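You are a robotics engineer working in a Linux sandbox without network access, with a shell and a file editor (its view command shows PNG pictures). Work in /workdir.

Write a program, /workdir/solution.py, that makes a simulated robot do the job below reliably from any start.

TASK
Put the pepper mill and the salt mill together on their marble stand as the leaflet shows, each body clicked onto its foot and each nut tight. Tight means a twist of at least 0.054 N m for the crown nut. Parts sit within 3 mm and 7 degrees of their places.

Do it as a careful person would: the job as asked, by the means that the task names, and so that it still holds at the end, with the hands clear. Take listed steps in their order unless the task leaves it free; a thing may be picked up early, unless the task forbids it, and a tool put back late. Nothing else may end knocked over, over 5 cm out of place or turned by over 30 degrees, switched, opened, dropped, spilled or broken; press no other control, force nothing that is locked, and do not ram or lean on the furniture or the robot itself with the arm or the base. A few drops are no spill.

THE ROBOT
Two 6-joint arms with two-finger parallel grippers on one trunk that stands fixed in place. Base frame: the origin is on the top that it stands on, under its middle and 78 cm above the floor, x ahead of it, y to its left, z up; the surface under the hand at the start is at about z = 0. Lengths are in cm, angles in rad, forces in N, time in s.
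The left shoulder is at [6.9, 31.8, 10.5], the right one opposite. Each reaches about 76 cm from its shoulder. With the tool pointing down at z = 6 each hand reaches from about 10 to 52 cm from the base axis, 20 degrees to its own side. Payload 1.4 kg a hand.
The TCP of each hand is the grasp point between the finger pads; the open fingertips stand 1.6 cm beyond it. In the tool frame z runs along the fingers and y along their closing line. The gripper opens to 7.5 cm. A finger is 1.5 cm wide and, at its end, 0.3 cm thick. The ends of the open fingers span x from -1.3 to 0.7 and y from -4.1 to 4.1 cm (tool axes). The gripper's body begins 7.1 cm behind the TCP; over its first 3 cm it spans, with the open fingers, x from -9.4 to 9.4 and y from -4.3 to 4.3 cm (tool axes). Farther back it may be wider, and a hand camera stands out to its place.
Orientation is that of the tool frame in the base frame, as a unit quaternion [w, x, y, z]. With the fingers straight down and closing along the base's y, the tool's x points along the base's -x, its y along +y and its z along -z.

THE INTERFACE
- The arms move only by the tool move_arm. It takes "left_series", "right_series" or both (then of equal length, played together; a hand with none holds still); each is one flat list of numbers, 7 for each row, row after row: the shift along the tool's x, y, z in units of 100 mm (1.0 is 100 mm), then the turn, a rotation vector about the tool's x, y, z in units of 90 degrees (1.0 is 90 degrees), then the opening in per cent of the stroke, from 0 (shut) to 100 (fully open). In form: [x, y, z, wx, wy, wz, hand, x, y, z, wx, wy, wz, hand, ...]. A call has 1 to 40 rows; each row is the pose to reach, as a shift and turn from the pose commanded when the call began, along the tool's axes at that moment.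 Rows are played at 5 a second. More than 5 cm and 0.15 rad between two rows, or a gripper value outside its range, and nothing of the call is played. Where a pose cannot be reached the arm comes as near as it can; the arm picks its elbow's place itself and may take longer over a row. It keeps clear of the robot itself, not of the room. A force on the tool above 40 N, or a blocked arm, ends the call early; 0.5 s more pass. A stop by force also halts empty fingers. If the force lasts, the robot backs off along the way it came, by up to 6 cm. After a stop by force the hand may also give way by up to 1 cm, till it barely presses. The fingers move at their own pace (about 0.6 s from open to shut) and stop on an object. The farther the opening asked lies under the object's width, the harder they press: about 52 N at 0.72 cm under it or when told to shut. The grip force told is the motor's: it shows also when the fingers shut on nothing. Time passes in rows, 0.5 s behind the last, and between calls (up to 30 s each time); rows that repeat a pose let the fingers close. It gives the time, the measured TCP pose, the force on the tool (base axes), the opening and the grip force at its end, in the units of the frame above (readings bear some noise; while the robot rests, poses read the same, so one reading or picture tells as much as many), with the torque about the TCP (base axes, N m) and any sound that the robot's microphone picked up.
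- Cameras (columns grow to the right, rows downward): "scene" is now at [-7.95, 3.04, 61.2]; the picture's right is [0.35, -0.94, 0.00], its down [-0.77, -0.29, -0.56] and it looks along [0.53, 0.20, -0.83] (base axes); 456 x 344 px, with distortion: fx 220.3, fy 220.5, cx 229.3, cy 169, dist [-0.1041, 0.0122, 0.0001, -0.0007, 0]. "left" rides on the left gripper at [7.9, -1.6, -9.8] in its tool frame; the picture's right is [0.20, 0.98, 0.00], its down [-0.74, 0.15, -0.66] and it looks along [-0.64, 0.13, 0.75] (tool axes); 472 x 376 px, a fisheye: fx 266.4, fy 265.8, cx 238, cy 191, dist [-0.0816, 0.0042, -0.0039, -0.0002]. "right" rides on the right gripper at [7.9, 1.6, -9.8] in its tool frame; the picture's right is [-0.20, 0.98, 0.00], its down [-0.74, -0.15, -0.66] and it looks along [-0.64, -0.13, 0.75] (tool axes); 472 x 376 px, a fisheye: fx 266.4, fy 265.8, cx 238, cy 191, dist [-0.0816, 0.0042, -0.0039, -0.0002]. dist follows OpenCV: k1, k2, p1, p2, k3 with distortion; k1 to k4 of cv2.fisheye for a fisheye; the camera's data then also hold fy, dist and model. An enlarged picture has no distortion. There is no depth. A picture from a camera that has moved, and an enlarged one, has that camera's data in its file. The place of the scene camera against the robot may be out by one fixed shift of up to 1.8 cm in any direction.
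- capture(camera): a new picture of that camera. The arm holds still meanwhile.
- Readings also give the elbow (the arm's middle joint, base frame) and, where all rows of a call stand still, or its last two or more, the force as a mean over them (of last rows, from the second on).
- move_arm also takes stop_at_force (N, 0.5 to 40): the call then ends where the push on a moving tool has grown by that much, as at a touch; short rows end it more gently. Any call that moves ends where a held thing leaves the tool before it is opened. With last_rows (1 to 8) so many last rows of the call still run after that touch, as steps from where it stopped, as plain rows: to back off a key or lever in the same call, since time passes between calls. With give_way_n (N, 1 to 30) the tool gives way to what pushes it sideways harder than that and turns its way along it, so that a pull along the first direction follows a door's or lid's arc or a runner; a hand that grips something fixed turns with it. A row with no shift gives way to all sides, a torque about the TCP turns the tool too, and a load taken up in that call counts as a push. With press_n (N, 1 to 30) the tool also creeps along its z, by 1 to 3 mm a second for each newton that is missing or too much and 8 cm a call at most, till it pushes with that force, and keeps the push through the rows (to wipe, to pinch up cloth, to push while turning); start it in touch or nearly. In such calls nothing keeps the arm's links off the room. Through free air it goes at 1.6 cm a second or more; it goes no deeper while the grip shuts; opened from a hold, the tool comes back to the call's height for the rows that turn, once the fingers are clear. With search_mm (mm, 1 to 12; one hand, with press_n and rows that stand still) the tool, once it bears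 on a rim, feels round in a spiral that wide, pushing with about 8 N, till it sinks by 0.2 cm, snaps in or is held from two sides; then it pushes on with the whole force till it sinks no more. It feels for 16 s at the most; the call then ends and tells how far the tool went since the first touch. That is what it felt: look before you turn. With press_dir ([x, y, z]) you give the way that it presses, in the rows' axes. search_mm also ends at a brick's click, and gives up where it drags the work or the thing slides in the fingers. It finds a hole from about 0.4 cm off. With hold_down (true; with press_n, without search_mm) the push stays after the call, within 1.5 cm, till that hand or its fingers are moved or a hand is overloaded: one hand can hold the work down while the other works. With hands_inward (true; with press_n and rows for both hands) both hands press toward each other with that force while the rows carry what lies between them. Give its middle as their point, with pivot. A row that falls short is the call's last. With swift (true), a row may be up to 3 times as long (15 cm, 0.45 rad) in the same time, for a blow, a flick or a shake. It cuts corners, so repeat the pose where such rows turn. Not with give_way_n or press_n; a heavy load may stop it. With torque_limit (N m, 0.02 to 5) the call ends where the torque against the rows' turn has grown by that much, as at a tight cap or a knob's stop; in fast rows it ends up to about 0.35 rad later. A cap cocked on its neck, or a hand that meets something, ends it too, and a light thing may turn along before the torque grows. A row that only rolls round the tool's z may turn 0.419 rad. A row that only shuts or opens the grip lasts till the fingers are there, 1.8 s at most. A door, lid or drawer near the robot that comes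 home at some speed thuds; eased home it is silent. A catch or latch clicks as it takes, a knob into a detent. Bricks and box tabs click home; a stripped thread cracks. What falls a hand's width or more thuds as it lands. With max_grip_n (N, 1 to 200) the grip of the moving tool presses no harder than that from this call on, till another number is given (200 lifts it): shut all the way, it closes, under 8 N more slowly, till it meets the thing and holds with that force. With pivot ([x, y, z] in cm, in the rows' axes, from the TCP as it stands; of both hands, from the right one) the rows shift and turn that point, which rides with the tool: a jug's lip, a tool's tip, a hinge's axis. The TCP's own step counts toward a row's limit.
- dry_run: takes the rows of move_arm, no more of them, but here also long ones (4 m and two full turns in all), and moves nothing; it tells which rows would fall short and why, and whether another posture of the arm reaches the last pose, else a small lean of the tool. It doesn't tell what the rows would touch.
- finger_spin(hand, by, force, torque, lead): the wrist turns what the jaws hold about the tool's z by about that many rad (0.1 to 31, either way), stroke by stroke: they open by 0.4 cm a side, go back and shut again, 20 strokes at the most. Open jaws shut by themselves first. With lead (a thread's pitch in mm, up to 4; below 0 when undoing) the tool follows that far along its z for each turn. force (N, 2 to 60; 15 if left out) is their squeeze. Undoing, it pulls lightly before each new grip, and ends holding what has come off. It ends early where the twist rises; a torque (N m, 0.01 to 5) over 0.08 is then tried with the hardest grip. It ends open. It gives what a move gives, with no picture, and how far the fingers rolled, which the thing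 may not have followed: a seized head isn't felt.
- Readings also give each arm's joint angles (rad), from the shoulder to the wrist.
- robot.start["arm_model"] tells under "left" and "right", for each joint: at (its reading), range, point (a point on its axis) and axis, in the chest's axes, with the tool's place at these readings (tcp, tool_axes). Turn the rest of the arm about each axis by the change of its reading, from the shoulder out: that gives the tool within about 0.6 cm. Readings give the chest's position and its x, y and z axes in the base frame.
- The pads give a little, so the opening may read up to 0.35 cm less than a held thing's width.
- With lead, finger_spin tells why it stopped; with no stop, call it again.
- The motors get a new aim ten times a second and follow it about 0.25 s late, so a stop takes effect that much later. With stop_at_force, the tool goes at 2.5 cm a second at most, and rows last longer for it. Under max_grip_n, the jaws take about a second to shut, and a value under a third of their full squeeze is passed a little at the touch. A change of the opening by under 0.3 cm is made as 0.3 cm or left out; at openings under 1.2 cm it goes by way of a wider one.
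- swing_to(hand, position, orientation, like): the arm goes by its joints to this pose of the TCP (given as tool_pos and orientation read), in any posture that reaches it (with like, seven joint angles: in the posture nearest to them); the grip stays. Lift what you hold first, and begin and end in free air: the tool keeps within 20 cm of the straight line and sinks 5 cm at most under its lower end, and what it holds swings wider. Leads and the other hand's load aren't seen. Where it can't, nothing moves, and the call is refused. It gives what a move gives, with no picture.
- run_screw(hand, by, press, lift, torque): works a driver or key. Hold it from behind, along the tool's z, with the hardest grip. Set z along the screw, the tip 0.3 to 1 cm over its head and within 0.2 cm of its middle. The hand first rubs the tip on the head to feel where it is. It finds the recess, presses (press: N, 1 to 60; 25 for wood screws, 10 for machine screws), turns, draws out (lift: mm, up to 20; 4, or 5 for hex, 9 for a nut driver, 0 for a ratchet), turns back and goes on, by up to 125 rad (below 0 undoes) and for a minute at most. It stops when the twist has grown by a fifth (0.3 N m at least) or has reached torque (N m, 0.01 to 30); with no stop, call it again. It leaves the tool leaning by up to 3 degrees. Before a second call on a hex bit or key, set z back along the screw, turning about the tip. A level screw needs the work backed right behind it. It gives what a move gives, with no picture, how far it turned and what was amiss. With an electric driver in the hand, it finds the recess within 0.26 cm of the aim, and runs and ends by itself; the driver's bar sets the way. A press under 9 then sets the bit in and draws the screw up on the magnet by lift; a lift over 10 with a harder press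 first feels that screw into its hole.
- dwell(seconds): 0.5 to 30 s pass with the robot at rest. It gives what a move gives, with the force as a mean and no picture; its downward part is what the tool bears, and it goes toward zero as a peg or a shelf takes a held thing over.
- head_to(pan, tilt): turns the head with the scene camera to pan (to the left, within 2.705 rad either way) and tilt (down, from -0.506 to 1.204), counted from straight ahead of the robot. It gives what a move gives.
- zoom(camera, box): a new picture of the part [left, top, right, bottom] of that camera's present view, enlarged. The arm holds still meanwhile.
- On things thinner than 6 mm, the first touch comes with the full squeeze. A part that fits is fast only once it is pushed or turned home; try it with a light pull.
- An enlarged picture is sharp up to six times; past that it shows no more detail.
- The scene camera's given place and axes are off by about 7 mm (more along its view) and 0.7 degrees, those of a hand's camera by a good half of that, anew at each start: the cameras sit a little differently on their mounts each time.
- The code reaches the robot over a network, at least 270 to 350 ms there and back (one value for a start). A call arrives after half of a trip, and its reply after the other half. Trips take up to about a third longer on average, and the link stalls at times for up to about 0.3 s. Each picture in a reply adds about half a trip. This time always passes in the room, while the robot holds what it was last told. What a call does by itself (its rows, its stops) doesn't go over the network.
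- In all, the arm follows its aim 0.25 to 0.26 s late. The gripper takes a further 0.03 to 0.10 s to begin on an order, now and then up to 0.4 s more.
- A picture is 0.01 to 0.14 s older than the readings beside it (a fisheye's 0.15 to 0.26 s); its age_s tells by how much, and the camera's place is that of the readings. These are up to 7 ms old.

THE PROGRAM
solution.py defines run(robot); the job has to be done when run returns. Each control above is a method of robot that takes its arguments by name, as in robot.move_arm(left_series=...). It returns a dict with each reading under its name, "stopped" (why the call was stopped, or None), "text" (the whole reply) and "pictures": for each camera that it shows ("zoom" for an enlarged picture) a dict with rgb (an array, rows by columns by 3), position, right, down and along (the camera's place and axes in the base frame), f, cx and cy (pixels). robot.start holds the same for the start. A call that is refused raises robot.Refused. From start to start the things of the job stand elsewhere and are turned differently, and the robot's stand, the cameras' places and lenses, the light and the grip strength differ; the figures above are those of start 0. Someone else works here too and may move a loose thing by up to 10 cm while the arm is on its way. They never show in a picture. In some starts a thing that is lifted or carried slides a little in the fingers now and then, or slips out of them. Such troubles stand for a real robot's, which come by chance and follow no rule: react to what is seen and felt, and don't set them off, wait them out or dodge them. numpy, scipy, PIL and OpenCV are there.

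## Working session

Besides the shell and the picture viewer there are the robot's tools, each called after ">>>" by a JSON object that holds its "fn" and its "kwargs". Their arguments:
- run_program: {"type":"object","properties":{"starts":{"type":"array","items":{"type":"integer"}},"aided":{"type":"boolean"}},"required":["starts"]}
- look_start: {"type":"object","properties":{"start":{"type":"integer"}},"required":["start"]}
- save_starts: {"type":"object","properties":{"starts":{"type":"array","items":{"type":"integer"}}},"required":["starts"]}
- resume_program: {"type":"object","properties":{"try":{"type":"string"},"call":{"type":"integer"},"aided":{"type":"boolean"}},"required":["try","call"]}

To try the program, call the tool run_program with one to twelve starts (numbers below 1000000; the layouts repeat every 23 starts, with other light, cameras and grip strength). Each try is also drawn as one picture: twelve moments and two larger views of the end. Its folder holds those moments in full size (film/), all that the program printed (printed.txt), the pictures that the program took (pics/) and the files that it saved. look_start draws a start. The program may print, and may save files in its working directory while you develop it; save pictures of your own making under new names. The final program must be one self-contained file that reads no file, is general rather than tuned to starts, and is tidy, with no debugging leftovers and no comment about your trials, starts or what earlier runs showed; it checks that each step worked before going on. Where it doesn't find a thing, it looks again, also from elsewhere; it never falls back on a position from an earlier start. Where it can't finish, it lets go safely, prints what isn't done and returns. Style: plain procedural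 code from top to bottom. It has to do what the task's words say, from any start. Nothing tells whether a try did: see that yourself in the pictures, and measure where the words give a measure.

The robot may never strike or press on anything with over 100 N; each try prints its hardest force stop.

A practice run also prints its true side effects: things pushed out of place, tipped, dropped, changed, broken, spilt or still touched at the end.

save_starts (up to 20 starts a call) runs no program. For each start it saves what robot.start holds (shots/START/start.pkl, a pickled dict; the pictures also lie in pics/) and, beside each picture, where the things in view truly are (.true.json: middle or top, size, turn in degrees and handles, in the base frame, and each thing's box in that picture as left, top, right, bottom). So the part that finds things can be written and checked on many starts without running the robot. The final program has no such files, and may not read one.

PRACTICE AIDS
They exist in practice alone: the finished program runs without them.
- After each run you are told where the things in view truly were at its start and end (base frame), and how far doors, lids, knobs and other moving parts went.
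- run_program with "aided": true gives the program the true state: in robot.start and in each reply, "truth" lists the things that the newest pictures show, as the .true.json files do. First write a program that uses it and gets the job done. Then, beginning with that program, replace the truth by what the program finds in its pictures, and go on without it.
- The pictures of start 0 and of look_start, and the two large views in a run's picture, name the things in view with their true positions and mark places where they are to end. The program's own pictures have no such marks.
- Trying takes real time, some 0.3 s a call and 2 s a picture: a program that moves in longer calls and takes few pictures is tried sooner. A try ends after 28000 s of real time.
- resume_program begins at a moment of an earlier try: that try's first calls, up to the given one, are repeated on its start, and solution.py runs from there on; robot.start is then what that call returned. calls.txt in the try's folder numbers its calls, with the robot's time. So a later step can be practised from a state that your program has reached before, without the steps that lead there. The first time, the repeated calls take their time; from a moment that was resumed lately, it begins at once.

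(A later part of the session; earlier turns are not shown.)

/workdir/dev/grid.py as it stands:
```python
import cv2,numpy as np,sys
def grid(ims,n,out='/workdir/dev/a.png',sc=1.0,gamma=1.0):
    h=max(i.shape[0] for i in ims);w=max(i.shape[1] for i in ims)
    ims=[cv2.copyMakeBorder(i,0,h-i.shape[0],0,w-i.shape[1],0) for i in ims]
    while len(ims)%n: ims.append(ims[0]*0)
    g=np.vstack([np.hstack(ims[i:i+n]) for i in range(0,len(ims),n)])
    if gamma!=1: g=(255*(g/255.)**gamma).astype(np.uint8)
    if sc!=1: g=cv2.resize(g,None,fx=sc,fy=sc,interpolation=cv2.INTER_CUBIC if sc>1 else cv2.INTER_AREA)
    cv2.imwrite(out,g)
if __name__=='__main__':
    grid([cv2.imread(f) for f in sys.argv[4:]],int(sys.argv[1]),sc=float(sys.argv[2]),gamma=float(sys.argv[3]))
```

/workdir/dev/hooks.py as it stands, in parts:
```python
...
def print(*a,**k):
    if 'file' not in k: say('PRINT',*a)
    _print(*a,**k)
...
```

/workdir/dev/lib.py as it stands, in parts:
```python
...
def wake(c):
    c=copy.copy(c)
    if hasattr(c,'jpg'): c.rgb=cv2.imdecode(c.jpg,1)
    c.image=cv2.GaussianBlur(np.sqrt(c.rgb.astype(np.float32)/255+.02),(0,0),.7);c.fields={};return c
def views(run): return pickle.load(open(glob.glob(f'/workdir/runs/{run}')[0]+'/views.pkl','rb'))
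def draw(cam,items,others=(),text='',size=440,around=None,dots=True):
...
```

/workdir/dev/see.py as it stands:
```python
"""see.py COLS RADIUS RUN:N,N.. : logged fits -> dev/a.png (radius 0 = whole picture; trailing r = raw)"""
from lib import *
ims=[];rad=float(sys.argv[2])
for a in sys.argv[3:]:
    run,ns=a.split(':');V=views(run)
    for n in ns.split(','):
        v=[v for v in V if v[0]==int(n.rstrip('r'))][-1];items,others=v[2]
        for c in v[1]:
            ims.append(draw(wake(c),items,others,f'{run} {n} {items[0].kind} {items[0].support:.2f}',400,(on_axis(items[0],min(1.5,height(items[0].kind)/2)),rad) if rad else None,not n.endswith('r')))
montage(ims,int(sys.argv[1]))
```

View /workdir/dev/a.png

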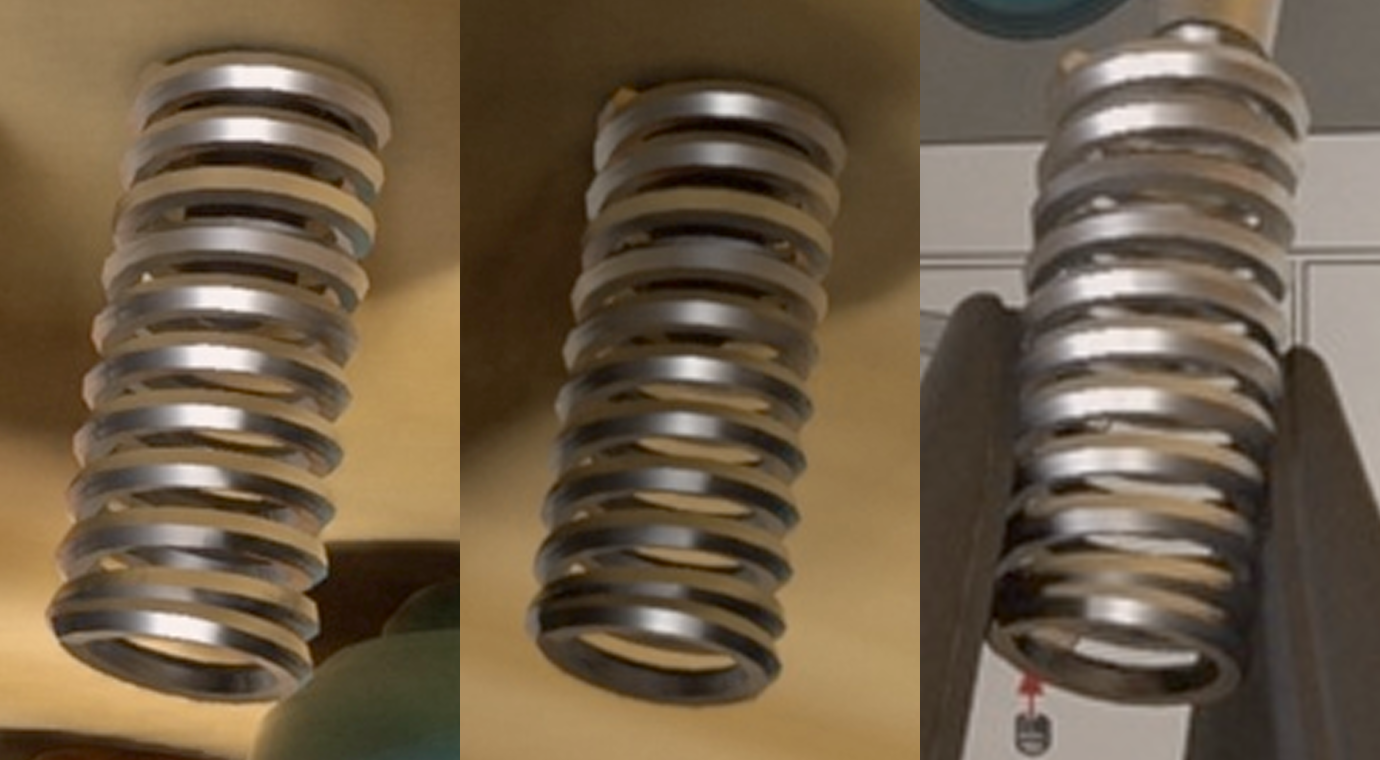

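```bash
cd /workdir; sed -n '/install pepper ring/,/PRINT/p' runs/021_start2/trace.txt | cut -c1-170; tail -8 runs/021_start0/trace.txt | cut -c1-170; grep -h "^.*####" runs/021_start13/trace.txt | tr '\n' ' '; n=$(grep -B1 "PRINT the pepper ring does not" runs/021_start2/trace.txt | head -1 | sed 's/\[\([0-9]*\).*/\1/'); m=$(grep "watch ring" runs/021_start2/trace.txt | tail -2 | head -1| sed 's/\[\([0-9]*\).*/\1/'); python3 dev/see.py 4 3.2 021_start2:$m,$n
```

```text
[182 362s] #### install pepper ring
[185 376s] sight ring d [-0.15 -0.48 -0.07] z -0.07 s 0.91 off [ 0.   -0.38 -2.31] | T [21.0, 64.7, 4.9] y-90 t0 L-2.0
[187 379s] sight ring d [ 0.09  0.15 -0.06] z -0.13 s 0.73 off [0.18 0.18 0.03] | T [21.0, 64.7, 4.9] y-90 t0 L-2.0
[188 383s] trim [0.18 0.17] -> [ 0.07 -0.02] 1
[190 388s] == picked the pepper ring 3.1 heading 126
[190 388s] fit heading -1
[193 397s] watch ring d [0.19 0.34 0.45] L 15.05 off [-0.08  0.3 ] lean [ 0.9 -0.4] tip [-0.05 -0.07] s 0.98 | T [34.5, 40.3, 21.7] y142 t1 L14.8
[196 402s] watch ring d [ 0.2  -0.09 -0.42] L 2.81 off [-0.01 -0.25] lean [0.6 0.8] tip  s 0.83 | T [34.1, 39.7, 9.8] y142 t0 L2.9
[198 411s] trim [0.06 0.28] -> [0.1  0.02] 2
[200 411s] watch ring d [ 0.05 -0.06 -0.02] L 2.76 off [ 0.   -0.05] lean [ 0.8 -0.4] tip  s 0.77 | T [34.1, 39.9, 9.8] y142 t0 L2.8
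[202 419s] trim [0.05 0.08] -> [ 0.03 -0.  ] 2
[204 419s] watch ring d [-0.02  0.    0.01] L 2.76 off [0.01 0.03] lean [ 0.7 -0.3] tip  s 0.76 | T [34.1, 40.0, 9.8] y142 t0 L2.8
[205 424s] dip 1.61 1.35
[207 424s] watch ring d [-0.34 -0.08  0.1 ] L 1.47 off [-0.02 -0.08] lean [8.9 1.4] tip  s 0.71 | T [34.4, 39.9, 8.5] y138 t11 L1.1
[211 429s] watch ring d [ 0.18 -0.05  0.45] L 0.85 off [ 0.18 -0.05] lean [ 1.1 -0.8] tip  s 0.51 | T [34.7, 39.9, 8.0] y141 t14 L0.6
[211 429s] PRINT the pepper ring does not sit in its place; trying again
[210 437s] sight ring d [ 0.02 -0.38  0.01] z 0.01 s 0.83 off [ 0.09 -0.43 -2.34] | T [26.5, 24.7, 4.9] y-90 t0 L-2.0
[212 440s] sight ring d [ 0.16  0.02 -0.02] z -0.02 s 0.7 off [ 0.14 -0.05  0.02] | T [26.5, 24.7, 4.9] y-90 t0 L-2.0
[214 447s] trim [ 0.13 -0.05] -> [-0.03 -0.05] 2
[216 452s] == picked the salt ring 3.09 heading -86
[216 452s] fit heading -29
[216 452s] PRINT there is no free way for the hand; trying again
[220 461s] PRINT Stopped: there is no free way for the hand. Not done: salt ring, pepper spring, salt spring, pepper body, salt body, pepper head, salt head, pepper nut, 
[220 461s] real 1131 cpu 88
[35 61s] #### install pepper foot [83 177s] #### install salt foot [109 225s] #### install pepper shaft [180 359s] #### install salt shaft [210 411s] #### install pepper ring [242 483s] #### install salt ring [267 530s] #### install pepper spring [317 625s] #### install salt spring [372 728s] #### install pepper body [406 788s] #### install salt body [447 861s] #### install pepper head [483 928s] #### install salt head [516 996s] #### install pepper nut [621 1437s] #### install salt nut 
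```

View /workdir/dev/a.png

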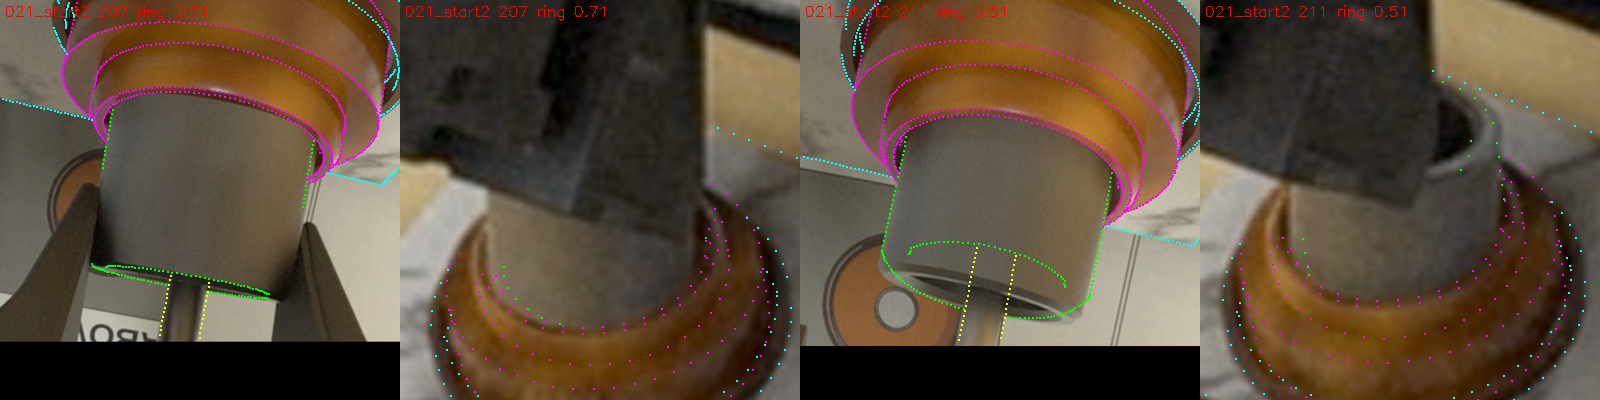

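```bash
cd /workdir; python3 dev/see.py 4 3.0 021_start2:185,187,193,196,204
```

```text
(no output)
```

View /workdir/dev/a.png

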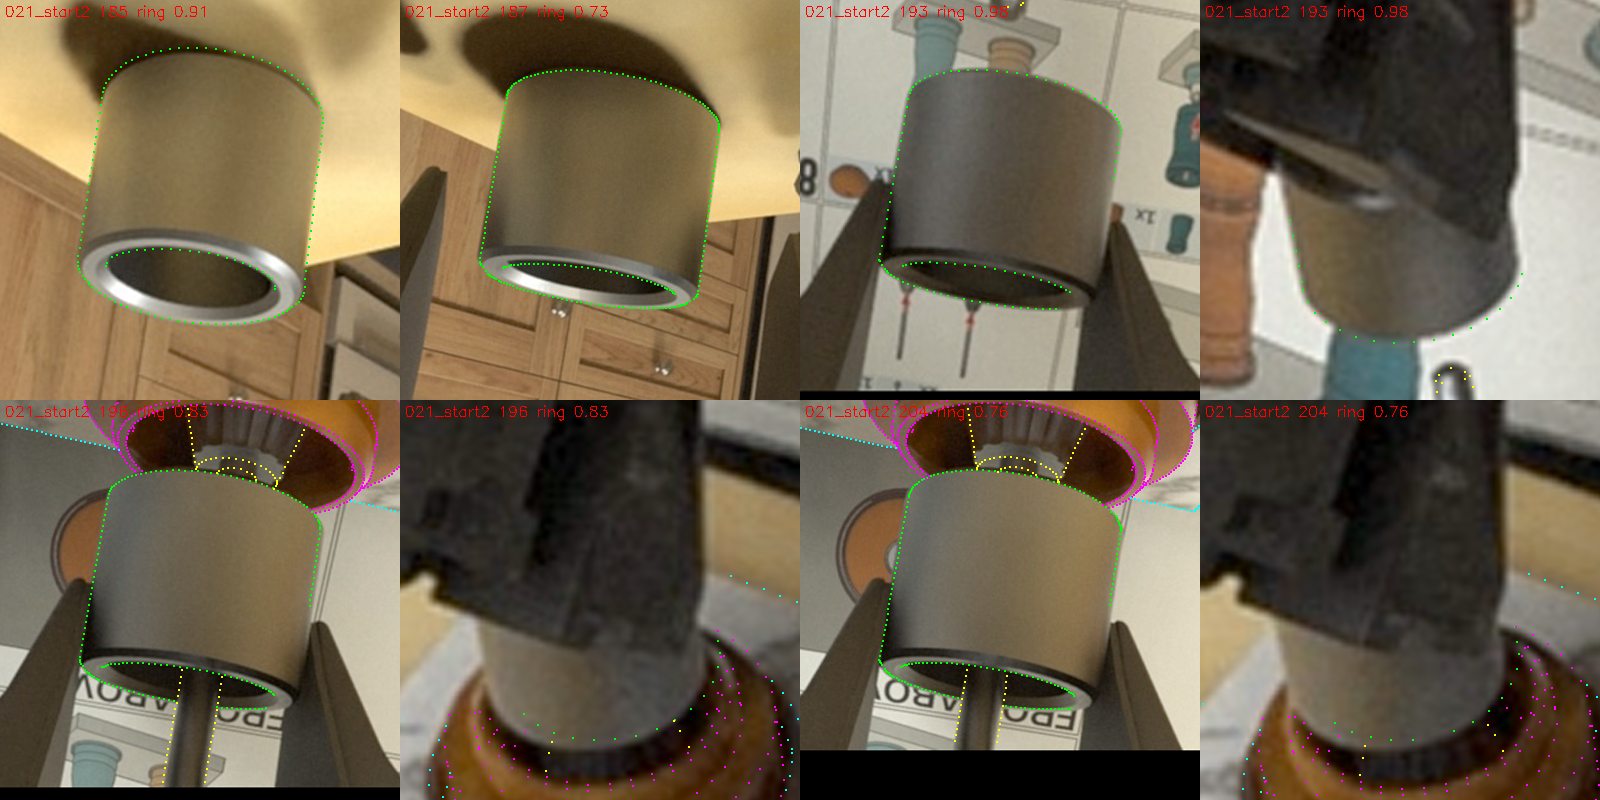

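```bash
cd /workdir; cat > /tmp/a.py <<'E'
import sys;sys.path.insert(0,'/workdir/dev')
from lib import *
ims=[]
for run,n in (('021_start2',204),):
    v=[v for v in views(run) if v[0]==n][-1];it=v[2][0]
    for c in v[1]: ims.append(draw(wake(c),it,v[2][1],'',780));print(c.pos,c.focal,c.size)
    for t in it: print(t.kind,t.pos-it[-1].pos,t.support)
    print([(t['name'],t['centre']) for t in v[3]])
montage(ims,2)
E
python3 /tmp/a.py
```

```text
[20.62 38.23 13.69] [710.4 710.4] [472 472]
[-8.27  4.47 63.41] [991.4 991.4] [456 347]
ring [0.11 4.83 2.76] 0.7568319920756391
foot [ 0.11  4.8  -0.01] 0.8189923124971674
shaft [ 0.11  4.78 -0.8 ] 0.5076661874266232
stand [0. 0. 0.] 0.7260314111734272
[('pepper mill foot', [34.5, 40.0, 6.6]), ('silver cone shaft', [34.5, 40.0, 11.8]), ('silver burr ring', [34.1, 40.0, 9.8]), ('mill spring', [23.5, 58.7, 5.0]), ('pepper mill head', [38.5, 64.4, 5.3]), ('salt mill foot', [34.6, 30.4, 6.6]), ('white cone shaft', [34.5, 30.4, 11.8]), ('white burr ring', [21.5, 29.7, 4.9]), ('salt mill head', [30.0, 64.4, 5.3]), ('pepper mill body', [38.5, 56.2, 7.7]), ('salt mill body', [38.5, 20.0, 7.7]), ('crown nut', [18.3, 53.2, 4.4]), ('marble mill stand', [34.5, 35.2, 4.8]), ('potato piece', [40.7, -28.1, 3.7]), ('potato piece', [41.1, -32.0, 3.9]), ('potato piece', [38.3, -32.7, 3.3])]
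```

View /workdir/dev/a.png

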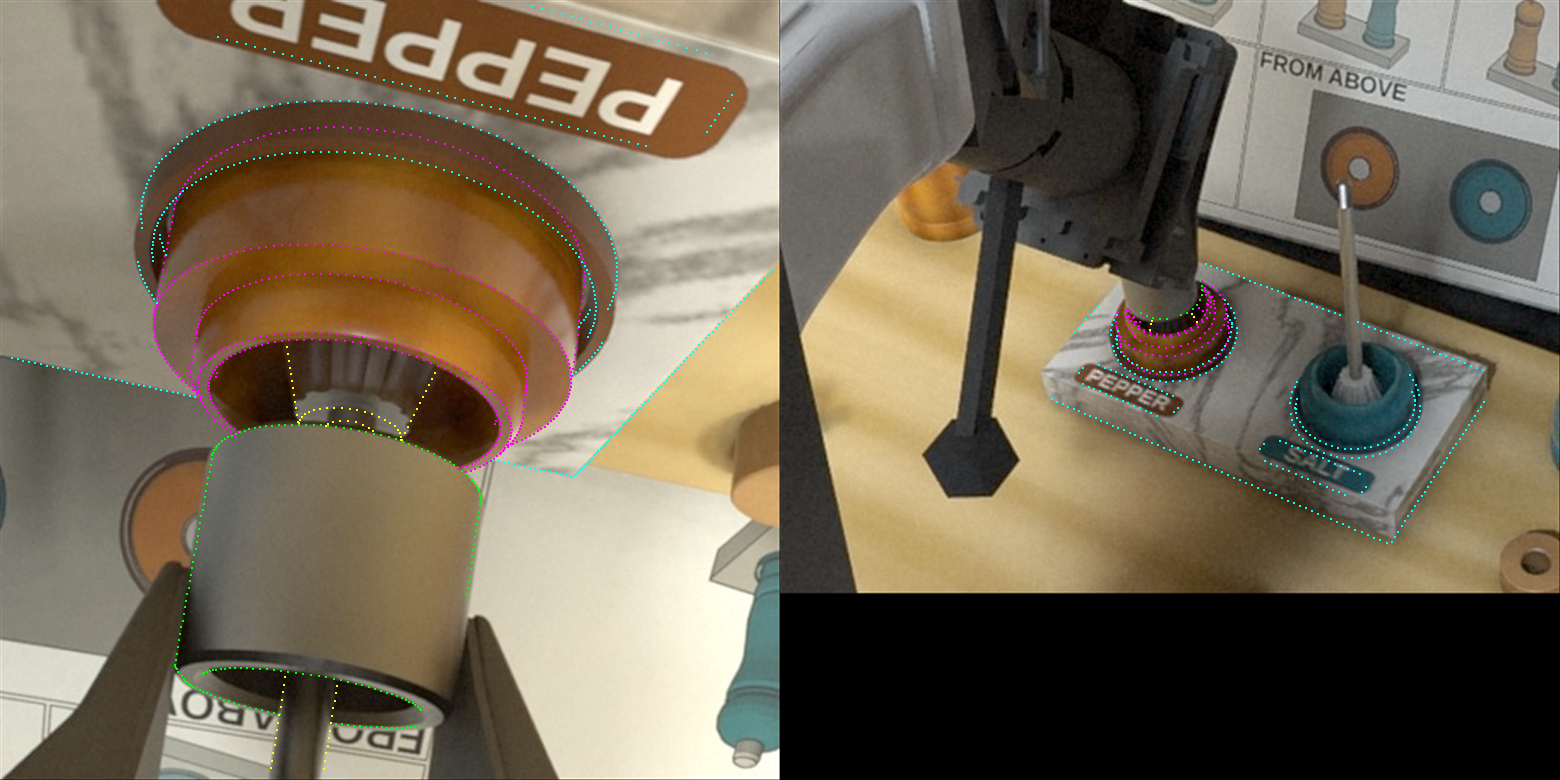

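```bash
cd /workdir; wc -l src/*.py dev/*.py; ls runs | tail -20
```

```text
   150 src/1_base.py
   189 src/2_arm.py
   300 src/3_sight.py
   134 src/4_survey.py
   164 src/5_parts.py
   104 src/6_moves.py
   122 src/7_pick.py
   288 src/8_fit.py
    21 dev/base.py
    50 dev/cal0.py
    30 dev/fing.py
    11 dev/grid.py
    74 dev/hooks.py
    40 dev/kfit.py
    39 dev/kin.py
    21 dev/lib.py
    15 dev/lint.py
    72 dev/mock.py
    15 dev/mont.py
    42 dev/prof.py
    18 dev/replay.py
    10 dev/see.py
    34 dev/t_a.py
    12 dev/t_all.py
    24 dev/t_b.py
    19 dev/t_c.py
    17 dev/t_cal.py
    23 dev/t_d.py
    24 dev/t_e.py
    39 dev/t_fric.py
    17 dev/t_sur.py
    14 dev/t_x.py
     7 dev/tm.py
    23 dev/v0.py
    97 dev/v1.py
  2259 total
010_start13
010_start2
010_start3
011_start0
012_start0
013_start0
014_start0
015_start0
016_start0
017_start0
018_start0
019_start0
020_start0
020_start13
020_start2
020_start3
021_start0
021_start13
021_start2
021_start8
```

```bash
cd /workdir; cat src/1_base.py src/2_arm.py
```

```text
"""Assemble the pepper mill and the salt mill on their marble stand with the left arm.

The arm is calibrated against the stand, every part is found by matching its outline in
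the hand camera's pictures, and each one is steered onto its mill by sight.
Lengths are in cm, angles in rad.
"""
from types import SimpleNamespace

import cv2
import numpy as np
from scipy.spatial import ConvexHull
from scipy.spatial.transform import Rotation

UP = np.array([0.0, 0.0, 1.0])
DEG = np.pi / 180

# Sections of the turned parts as (radius, height), anticlockwise.
PROFILE = {
    'foot': [(.65, 0), (2.5, 0), (2.5, 1.3), (1.99, 1.3), (1.99, 1.75), (1.88, 1.9), (1.75, 1.9),
             (1.68, 1.8), (1.68, .4), (.65, .4)],
    'shaft': [(0, 1.1), (1.1, 1.1), (1.1, 1.3), (.62, 2.9), (.3, 2.9), (.3, 12.7),
              (.27, 12.7), (.27, 13.9), (.2, 14), (0, 14)],
    'ring': [(1.2, 0), (1.6, 0), (1.6, 2.5), (1.5, 2.6), (1.3, 2.6), (1.2, 2.5)],
    'spring': [(.44, 0), (.58, 0), (.58, 2.8), (.44, 2.8)],
    'body': [(2.05, 0), (2.5, 0), (2.5, 1), (2.43, 1.14), (2.5, 1.6), (2.44, 2.6), (2.19, 4), (2.06, 5.3),
             (2.2, 6.3), (2.42, 7.4), (2.33, 7.9), (2.28, 8.2), (1.77, 8.2), (1.65, 1)],
    'head': [(.35, 0), (1.5, 0), (1.57, .48), (2.02, .58), (2.41, 1.05), (2.55, 1.63), (2.43, 2.27),
             (2.04, 2.82), (1.26, 3.2), (.35, 3.3)],
    'nut': [(0, 0), (.84, 0), (.84, 1.02), (.72, 1.33), (.38, 1.52), (0, 1.6)],
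    'cone': [(0, 1.1), (1.1, 1.1), (1.1, 1.3), (.62, 2.9), (0, 2.9)],
    'holder': [(.6, 0), (1.5, 0), (1.5, 1.15), (1.42, 1.25), (.6, 1.25)],
    'rim': [(2.67, 0), (2.87, 0), (2.87, .4), (2.67, .4)],
}
PROFILE = {kind: np.array(points, float) for kind, points in PROFILE.items()}

# The stand's frame lies in the middle of its top, with the labels at -x and pepper at +y.
STAND_HALF = (4.6, 9.0)
STAND_THICK = 2.0
SEAT_Y = {'pepper': 4.8, 'salt': -4.8}
LABEL_X, LABEL_HALF = -3.8, (0.64, 2.56)
BLOCK_THICK = 3.6

# Sections of a finger in the tool frame: z, x from, x to, inner face, outer face.
FINGER = np.array([(1.6, .68, -.03, 0, .3), (.6, .78, -.81, -.05, .39), (-.6, .81, -1.84, -.02, .57),
                   (-2, .9, -3.14, .07, .92), (-4, 1.05, -4.9, .18, 1.64), (-6, 1.11, -7.65, .2, 2.45)])
FULL_OPENING = 7.5
TIP = np.array([0.33, 0, 1.6])

MILLS = ('pepper', 'salt')
WOODEN = ('body', 'foot', 'head')

S = SimpleNamespace()


class Trouble(Exception):
    """A step could not be done."""


# ---------------------------------------------------------------- geometry

def unit(v):
    return v / (np.linalg.norm(v, axis=-1, keepdims=True) + 1e-12)


def rot(vector):
    return cv2.Rodrigues(np.asarray(vector, float))[0]


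def rotvec(R):
    return Rotation.from_matrix(R).as_rotvec()


def squared_up(R):
    U, _, V = np.linalg.svd(R)
    return U @ V


def swing(a, b):
    """The smallest rotation that takes direction a to direction b."""
    axis = np.cross(a, b)
    return rot(unit(axis) * np.arctan2(np.linalg.norm(axis), a @ b))


def tool_axes(heading, tilt):
    """Fingers down, their tips leaning by tilt toward heading; the camera is behind them."""
    return rot(UP * heading) @ rot([0, -tilt, 0]) @ np.diag([-1.0, 1.0, -1.0])


def thing(kind, pos, R=None, **more):
    return SimpleNamespace(kind=kind, pos=np.array(pos, float), R=np.eye(3) if R is None else R, **more)


def name(part):
    return f'the {part.mill} {part.kind}'


def height(kind):
    return PROFILE[kind][:, 1].max()


def radius(kind):
    return PROFILE[kind][:, 0].max()


def on_axis(part, h):
    return part.pos + h * part.R[:, 2]


def lean(part):
    return np.arccos(np.clip(part.R[2, 2], -1, 1))


def flat_distance(a, b):
    return np.linalg.norm((np.asarray(a) - b)[..., :2], axis=-1)


def seat(mill):
    return S.stand.pos + SEAT_Y[mill] * S.stand.R[:, 1]


def board_z():
    return S.stand.pos[2] - STAND_THICK


def finger_corners(width, side, grown=0.0):
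    """Corners of one finger's sections in the tool frame."""
    return np.array([[(x, side * (width / 2 + y), z + grown)
                      for x, y in ((x0 + grown, y0 - grown), (x0 + grown, y1 + grown),
                                   (x1 - grown, y1 + grown), (x1 - grown, y0 - grown))]
                     for z, x0, x1, y0, y1 in FINGER])


def box(xs, ys, zs):
    return np.array([(x, y, z) for x in xs for y in ys for z in zs], float)


def hand_pieces(width):
    """Corners of the hand's convex pieces in the tool frame: fingers, palm, camera stalk, camera."""
    pieces = []
    for side in (1, -1):
        corners = finger_corners(width, side, 0.06)
        pieces += [corners[:3].reshape(-1, 3), corners[2:].reshape(-1, 3)]
    return pieces + [box((-9.5, 1.3), (-5.5, 5.5), (-6.3, -14)), box((1, 7), (-3, 1), (-9, -13)),
                     box((6, 9.5), (-3.6, .4), (-7.1, -12))]


def half_spaces(corners):
    return np.unique(ConvexHull(corners).equations.round(4), axis=0)


# ---------------------------------------------------------------- the arm

JOINTS = [0, 1, 3, 4, 5, 6]
# A joint stays put until its aim is this far away; the elbow also droops a little.
FRICTION = np.array([.0075, .015, .0195, .017, .014, .017])
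DROOP = np.array([0, 0, .003, 0, 0, 0])
STIFFNESS = np.array([80, 80, 80, 10, 10, 10])
# Spread of the arm's unknown errors: joint zeros, sag per N m, tool shift and turn, base tilt.
ERROR_SPREAD = np.array([.04] * 6 + [.004, .008, .012, .012] + [.1] * 3 + [.008] * 3 + [.004] * 2)
LINK_WEIGHT = np.array([14.4, 9.6, 4.6, 3.9, 6.9])


def learn_arm(start):
    model = start['arm_model']['left']
    chest_axes = np.array(start['chest axes'], float).T
    chest = np.array(start['chest position'], float)
    S.arm = SimpleNamespace(
        points=np.array(model['point'])[JOINTS] @ chest_axes.T + chest,
        axes=unit(np.array(model['axis'])[JOINTS] @ chest_axes.T),
        at=np.array(model['at'])[JOINTS], limits=np.array(model['range'])[JOINTS],
        tcp=chest_axes @ model['tcp'] + chest, R=squared_up(chest_axes @ np.array(model['tool_axes']).T))
    S.errors = np.zeros(len(ERROR_SPREAD))
    S.opening = FULL_OPENING
    take_reading(start)
    S.aim = S.q.copy()


def chain(q):
    """Tool place, tool axes, joint points and joint axes of an arm without errors."""
    R, shift, points, axes = np.eye(3), np.zeros(3), [], []
    for point, axis, turn in zip(S.arm.points, S.arm.axes, q - S.arm.at):
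        points.append(R @ point + shift)
        axes.append(R @ axis)
        R = R @ rot(axis * turn)
        shift = points[-1] - R @ point
    return R @ S.arm.tcp + shift, R @ S.arm.R, np.array(points), np.array(axes)


def jacobian(q, point=None):
    P, _, points, axes = chain(q)
    return np.vstack([np.cross(axes, (P if point is None else point) - points).T, axes.T])


def tool_pose(q=None, errors=None):
    """Where the tool truly is at these joint readings."""
    q = S.q if q is None else q
    errors = S.errors if errors is None else errors
    _, R, points, axes = chain(q)
    middles = np.vstack([(points[1:4] + points[2:5]) / 2, points[5], points[5] + 4 * R[:, 2]])
    bent = q + errors[:6]
    for j in range(1, 5):
        arm = LINK_WEIGHT[j - 1:] @ (middles[j - 1:] - points[j]) / 100
        bent[j] += errors[5 + j] * (axes[j, 1] * arm[0] - axes[j, 0] * arm[1])
    P, R = chain(bent)[:2]
    level, base = rot([errors[16], errors[17], 0]), S.arm.points[0]
    return level @ (P + R @ errors[10:13] - base) + base, level @ R @ rot(errors[13:16])


def joints_for(P, R, near, pose_of=tool_pose):
    """Joint readings that put the tool at this pose, or None if there are none near by."""
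    q = near.copy()
    for _ in range(25):
        p, r = pose_of(q)[:2]
        miss = np.r_[P - p, rotvec(R @ r.T)]
        if np.abs(miss * [1, 1, 1, 10, 10, 10]).max() < 0.003:
            return q
        step = np.linalg.lstsq(jacobian(q), miss, rcond=1e-5)[0]
        q = q + step * min(1, 0.5 / np.abs(step).max())
    return None


def joint_room(q):
    return -1.0 if q is None else min((q - S.arm.limits[:, 0]).min(), (S.arm.limits[:, 1] - q).min())


def posture_for(P, R):
    """Joint readings for a pose, from the ordinary elbow-up posture."""
    out = P - 15 * R[:, 2] - S.arm.points[0]
    return joints_for(P, R, np.array([np.arctan2(out[1], out[0]) * S.arm.axes[0, 2], -0.1, 1.8, 1.0, 1.57, 0]))


def take_reading(reply):
    """Keep a reply; the finer position reading sharpens the rounded joint angles."""
    q = np.array(reply['left_joint angles'])[JOINTS]
    J = jacobian(q)[:3]
    miss = np.array(reply['left_tool_pos']) - chain(q)[0]
    S.q = q + J.T @ np.linalg.solve(J @ J.T + 100 * np.eye(3), miss)
    S.width, S.squeeze = reply['left_gripper_width'], reply['left_grip_force']


def reset_aim():
    """Tell the arm to stay where it is, so that its aim is known again."""
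    P, R = chain(S.q)[:2]
    x, y, z, w = Rotation.from_matrix(R).as_quat()
    S.aim = S.q.copy()
    take_reading(S.robot.swing_to(hand='left', position=P.tolist(), orientation=[w, x, y, z]))


def play(aims, openings=None, **options):
    """Send joint aims as rows. Returns what the robot told meanwhile."""
    steps, told = [], ''
    for last, aim, opening in zip([S.aim] + aims, aims, openings or [S.opening] * len(aims)):
        motion = jacobian(aim) @ (aim - last)
        count = int(max(np.linalg.norm(motion[:3]) / 4.7, np.linalg.norm(motion[3:]) / 0.142)) + 1
        steps += [(between, opening) for between in np.linspace(last, aim, count + 1)[1:]]
    for first in range(0, len(steps), 40):
        P0, R0 = chain(S.aim)[:2]
        rows = []
        for aim, opening in steps[first:first + 40]:
            P, R = chain(aim)[:2]
            rows += [*(R0.T @ (P - P0) / 10), *(rotvec(R0.T @ R) / (90 * DEG)),
                     np.clip(100 * opening / FULL_OPENING, 0, 100)]
        reply = S.robot.move_arm(left_series=[float(v) for v in rows], **options)
        S.aim, S.opening = aim.copy(), opening
        take_reading(reply)
        told += reply['text']
        if reply['stopped']:
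            reset_aim()
            raise Trouble(f"the arm was stopped: {reply['stopped']}")
        if S.held and not gripped(S.held):
            raise Trouble(f'{name(S.held)} has slipped out of the fingers')
    return told


def aims_along(postures):
    """Aims that lead each joint by its friction, so that it follows these postures."""
    lead = np.clip((S.aim - S.q + DROOP) / FRICTION, -1, 1)
    aims, last = [], S.q
    for q in postures:
        lead = np.clip(lead + (q - last) / 0.001, -1, 1)
        aims.append(np.clip(q + lead * FRICTION - DROOP, S.arm.limits[:, 0] + 1e-3, S.arm.limits[:, 1] - 1e-3))
        last = q
    return aims


def eased(shift, turn, step, turn_step=0.115):
    """Shares of a way, one for each row, that start and end gently."""
    count = int(np.ceil(1.5 * max(np.linalg.norm(shift) / step, np.linalg.norm(turn) / turn_step))) + 1
    u = np.arange(1, count + 1) / count
    return u * u * (3 - 2 * u)


def postures_along(q, poses, step, about=np.zeros(3), turn_step=0.115):
    """Postures from q through the poses, such that the point `about` (tool frame) moves in straight lines."""
    (P0, R0), postures = tool_pose(q), []
    for P1, R1 in poses:
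        a, b, turn = P0 + R0 @ about, P1 + R1 @ about, rotvec(R1 @ R0.T)
        for u in eased(P1 - P0, turn, step, turn_step):
            R = rot(turn * u) @ R0
            q = joints_for(a + u * (b - a) - R @ about, R, q)
            if joint_room(q) < -0.03:
                raise Trouble('a pose is out of reach')
            postures.append(q)
        P0, R0 = P1, R1
    return postures


def postures_between(a, b):
    """Postures on the way that the joints take most simply, which curves round the arm's base."""
    motion = jacobian((a + b) / 2) @ (b - a)
    return [a + u * (b - a) for u in eased(motion[:3], motion[3:], 3.5, 0.14)]


def reachable_posture(P, R):
    q = posture_for(P, R)
    if joint_room(q) < -0.03:
        raise Trouble('a pose is out of reach')
    return q


def move(*poses, step=3.0):
    play(aims_along(postures_along(S.q, poses, step)))


def glide(P, R):
    """Go from one pose high over the table to another."""
    play(aims_along(postures_between(S.q, reachable_posture(P, R))))


def set_jaws(opening, **options):
    """Open or shut the jaws with the joints resting in the middle of their friction."""
    rest = S.q - DROOP
    play([rest] * 3, [S.opening, opening, opening], **options)
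    for _ in range(3):
        if abs(S.width - opening) < 0.3 or (S.width > opening and S.squeeze > 2):
            break
        play([rest] * 2)
```

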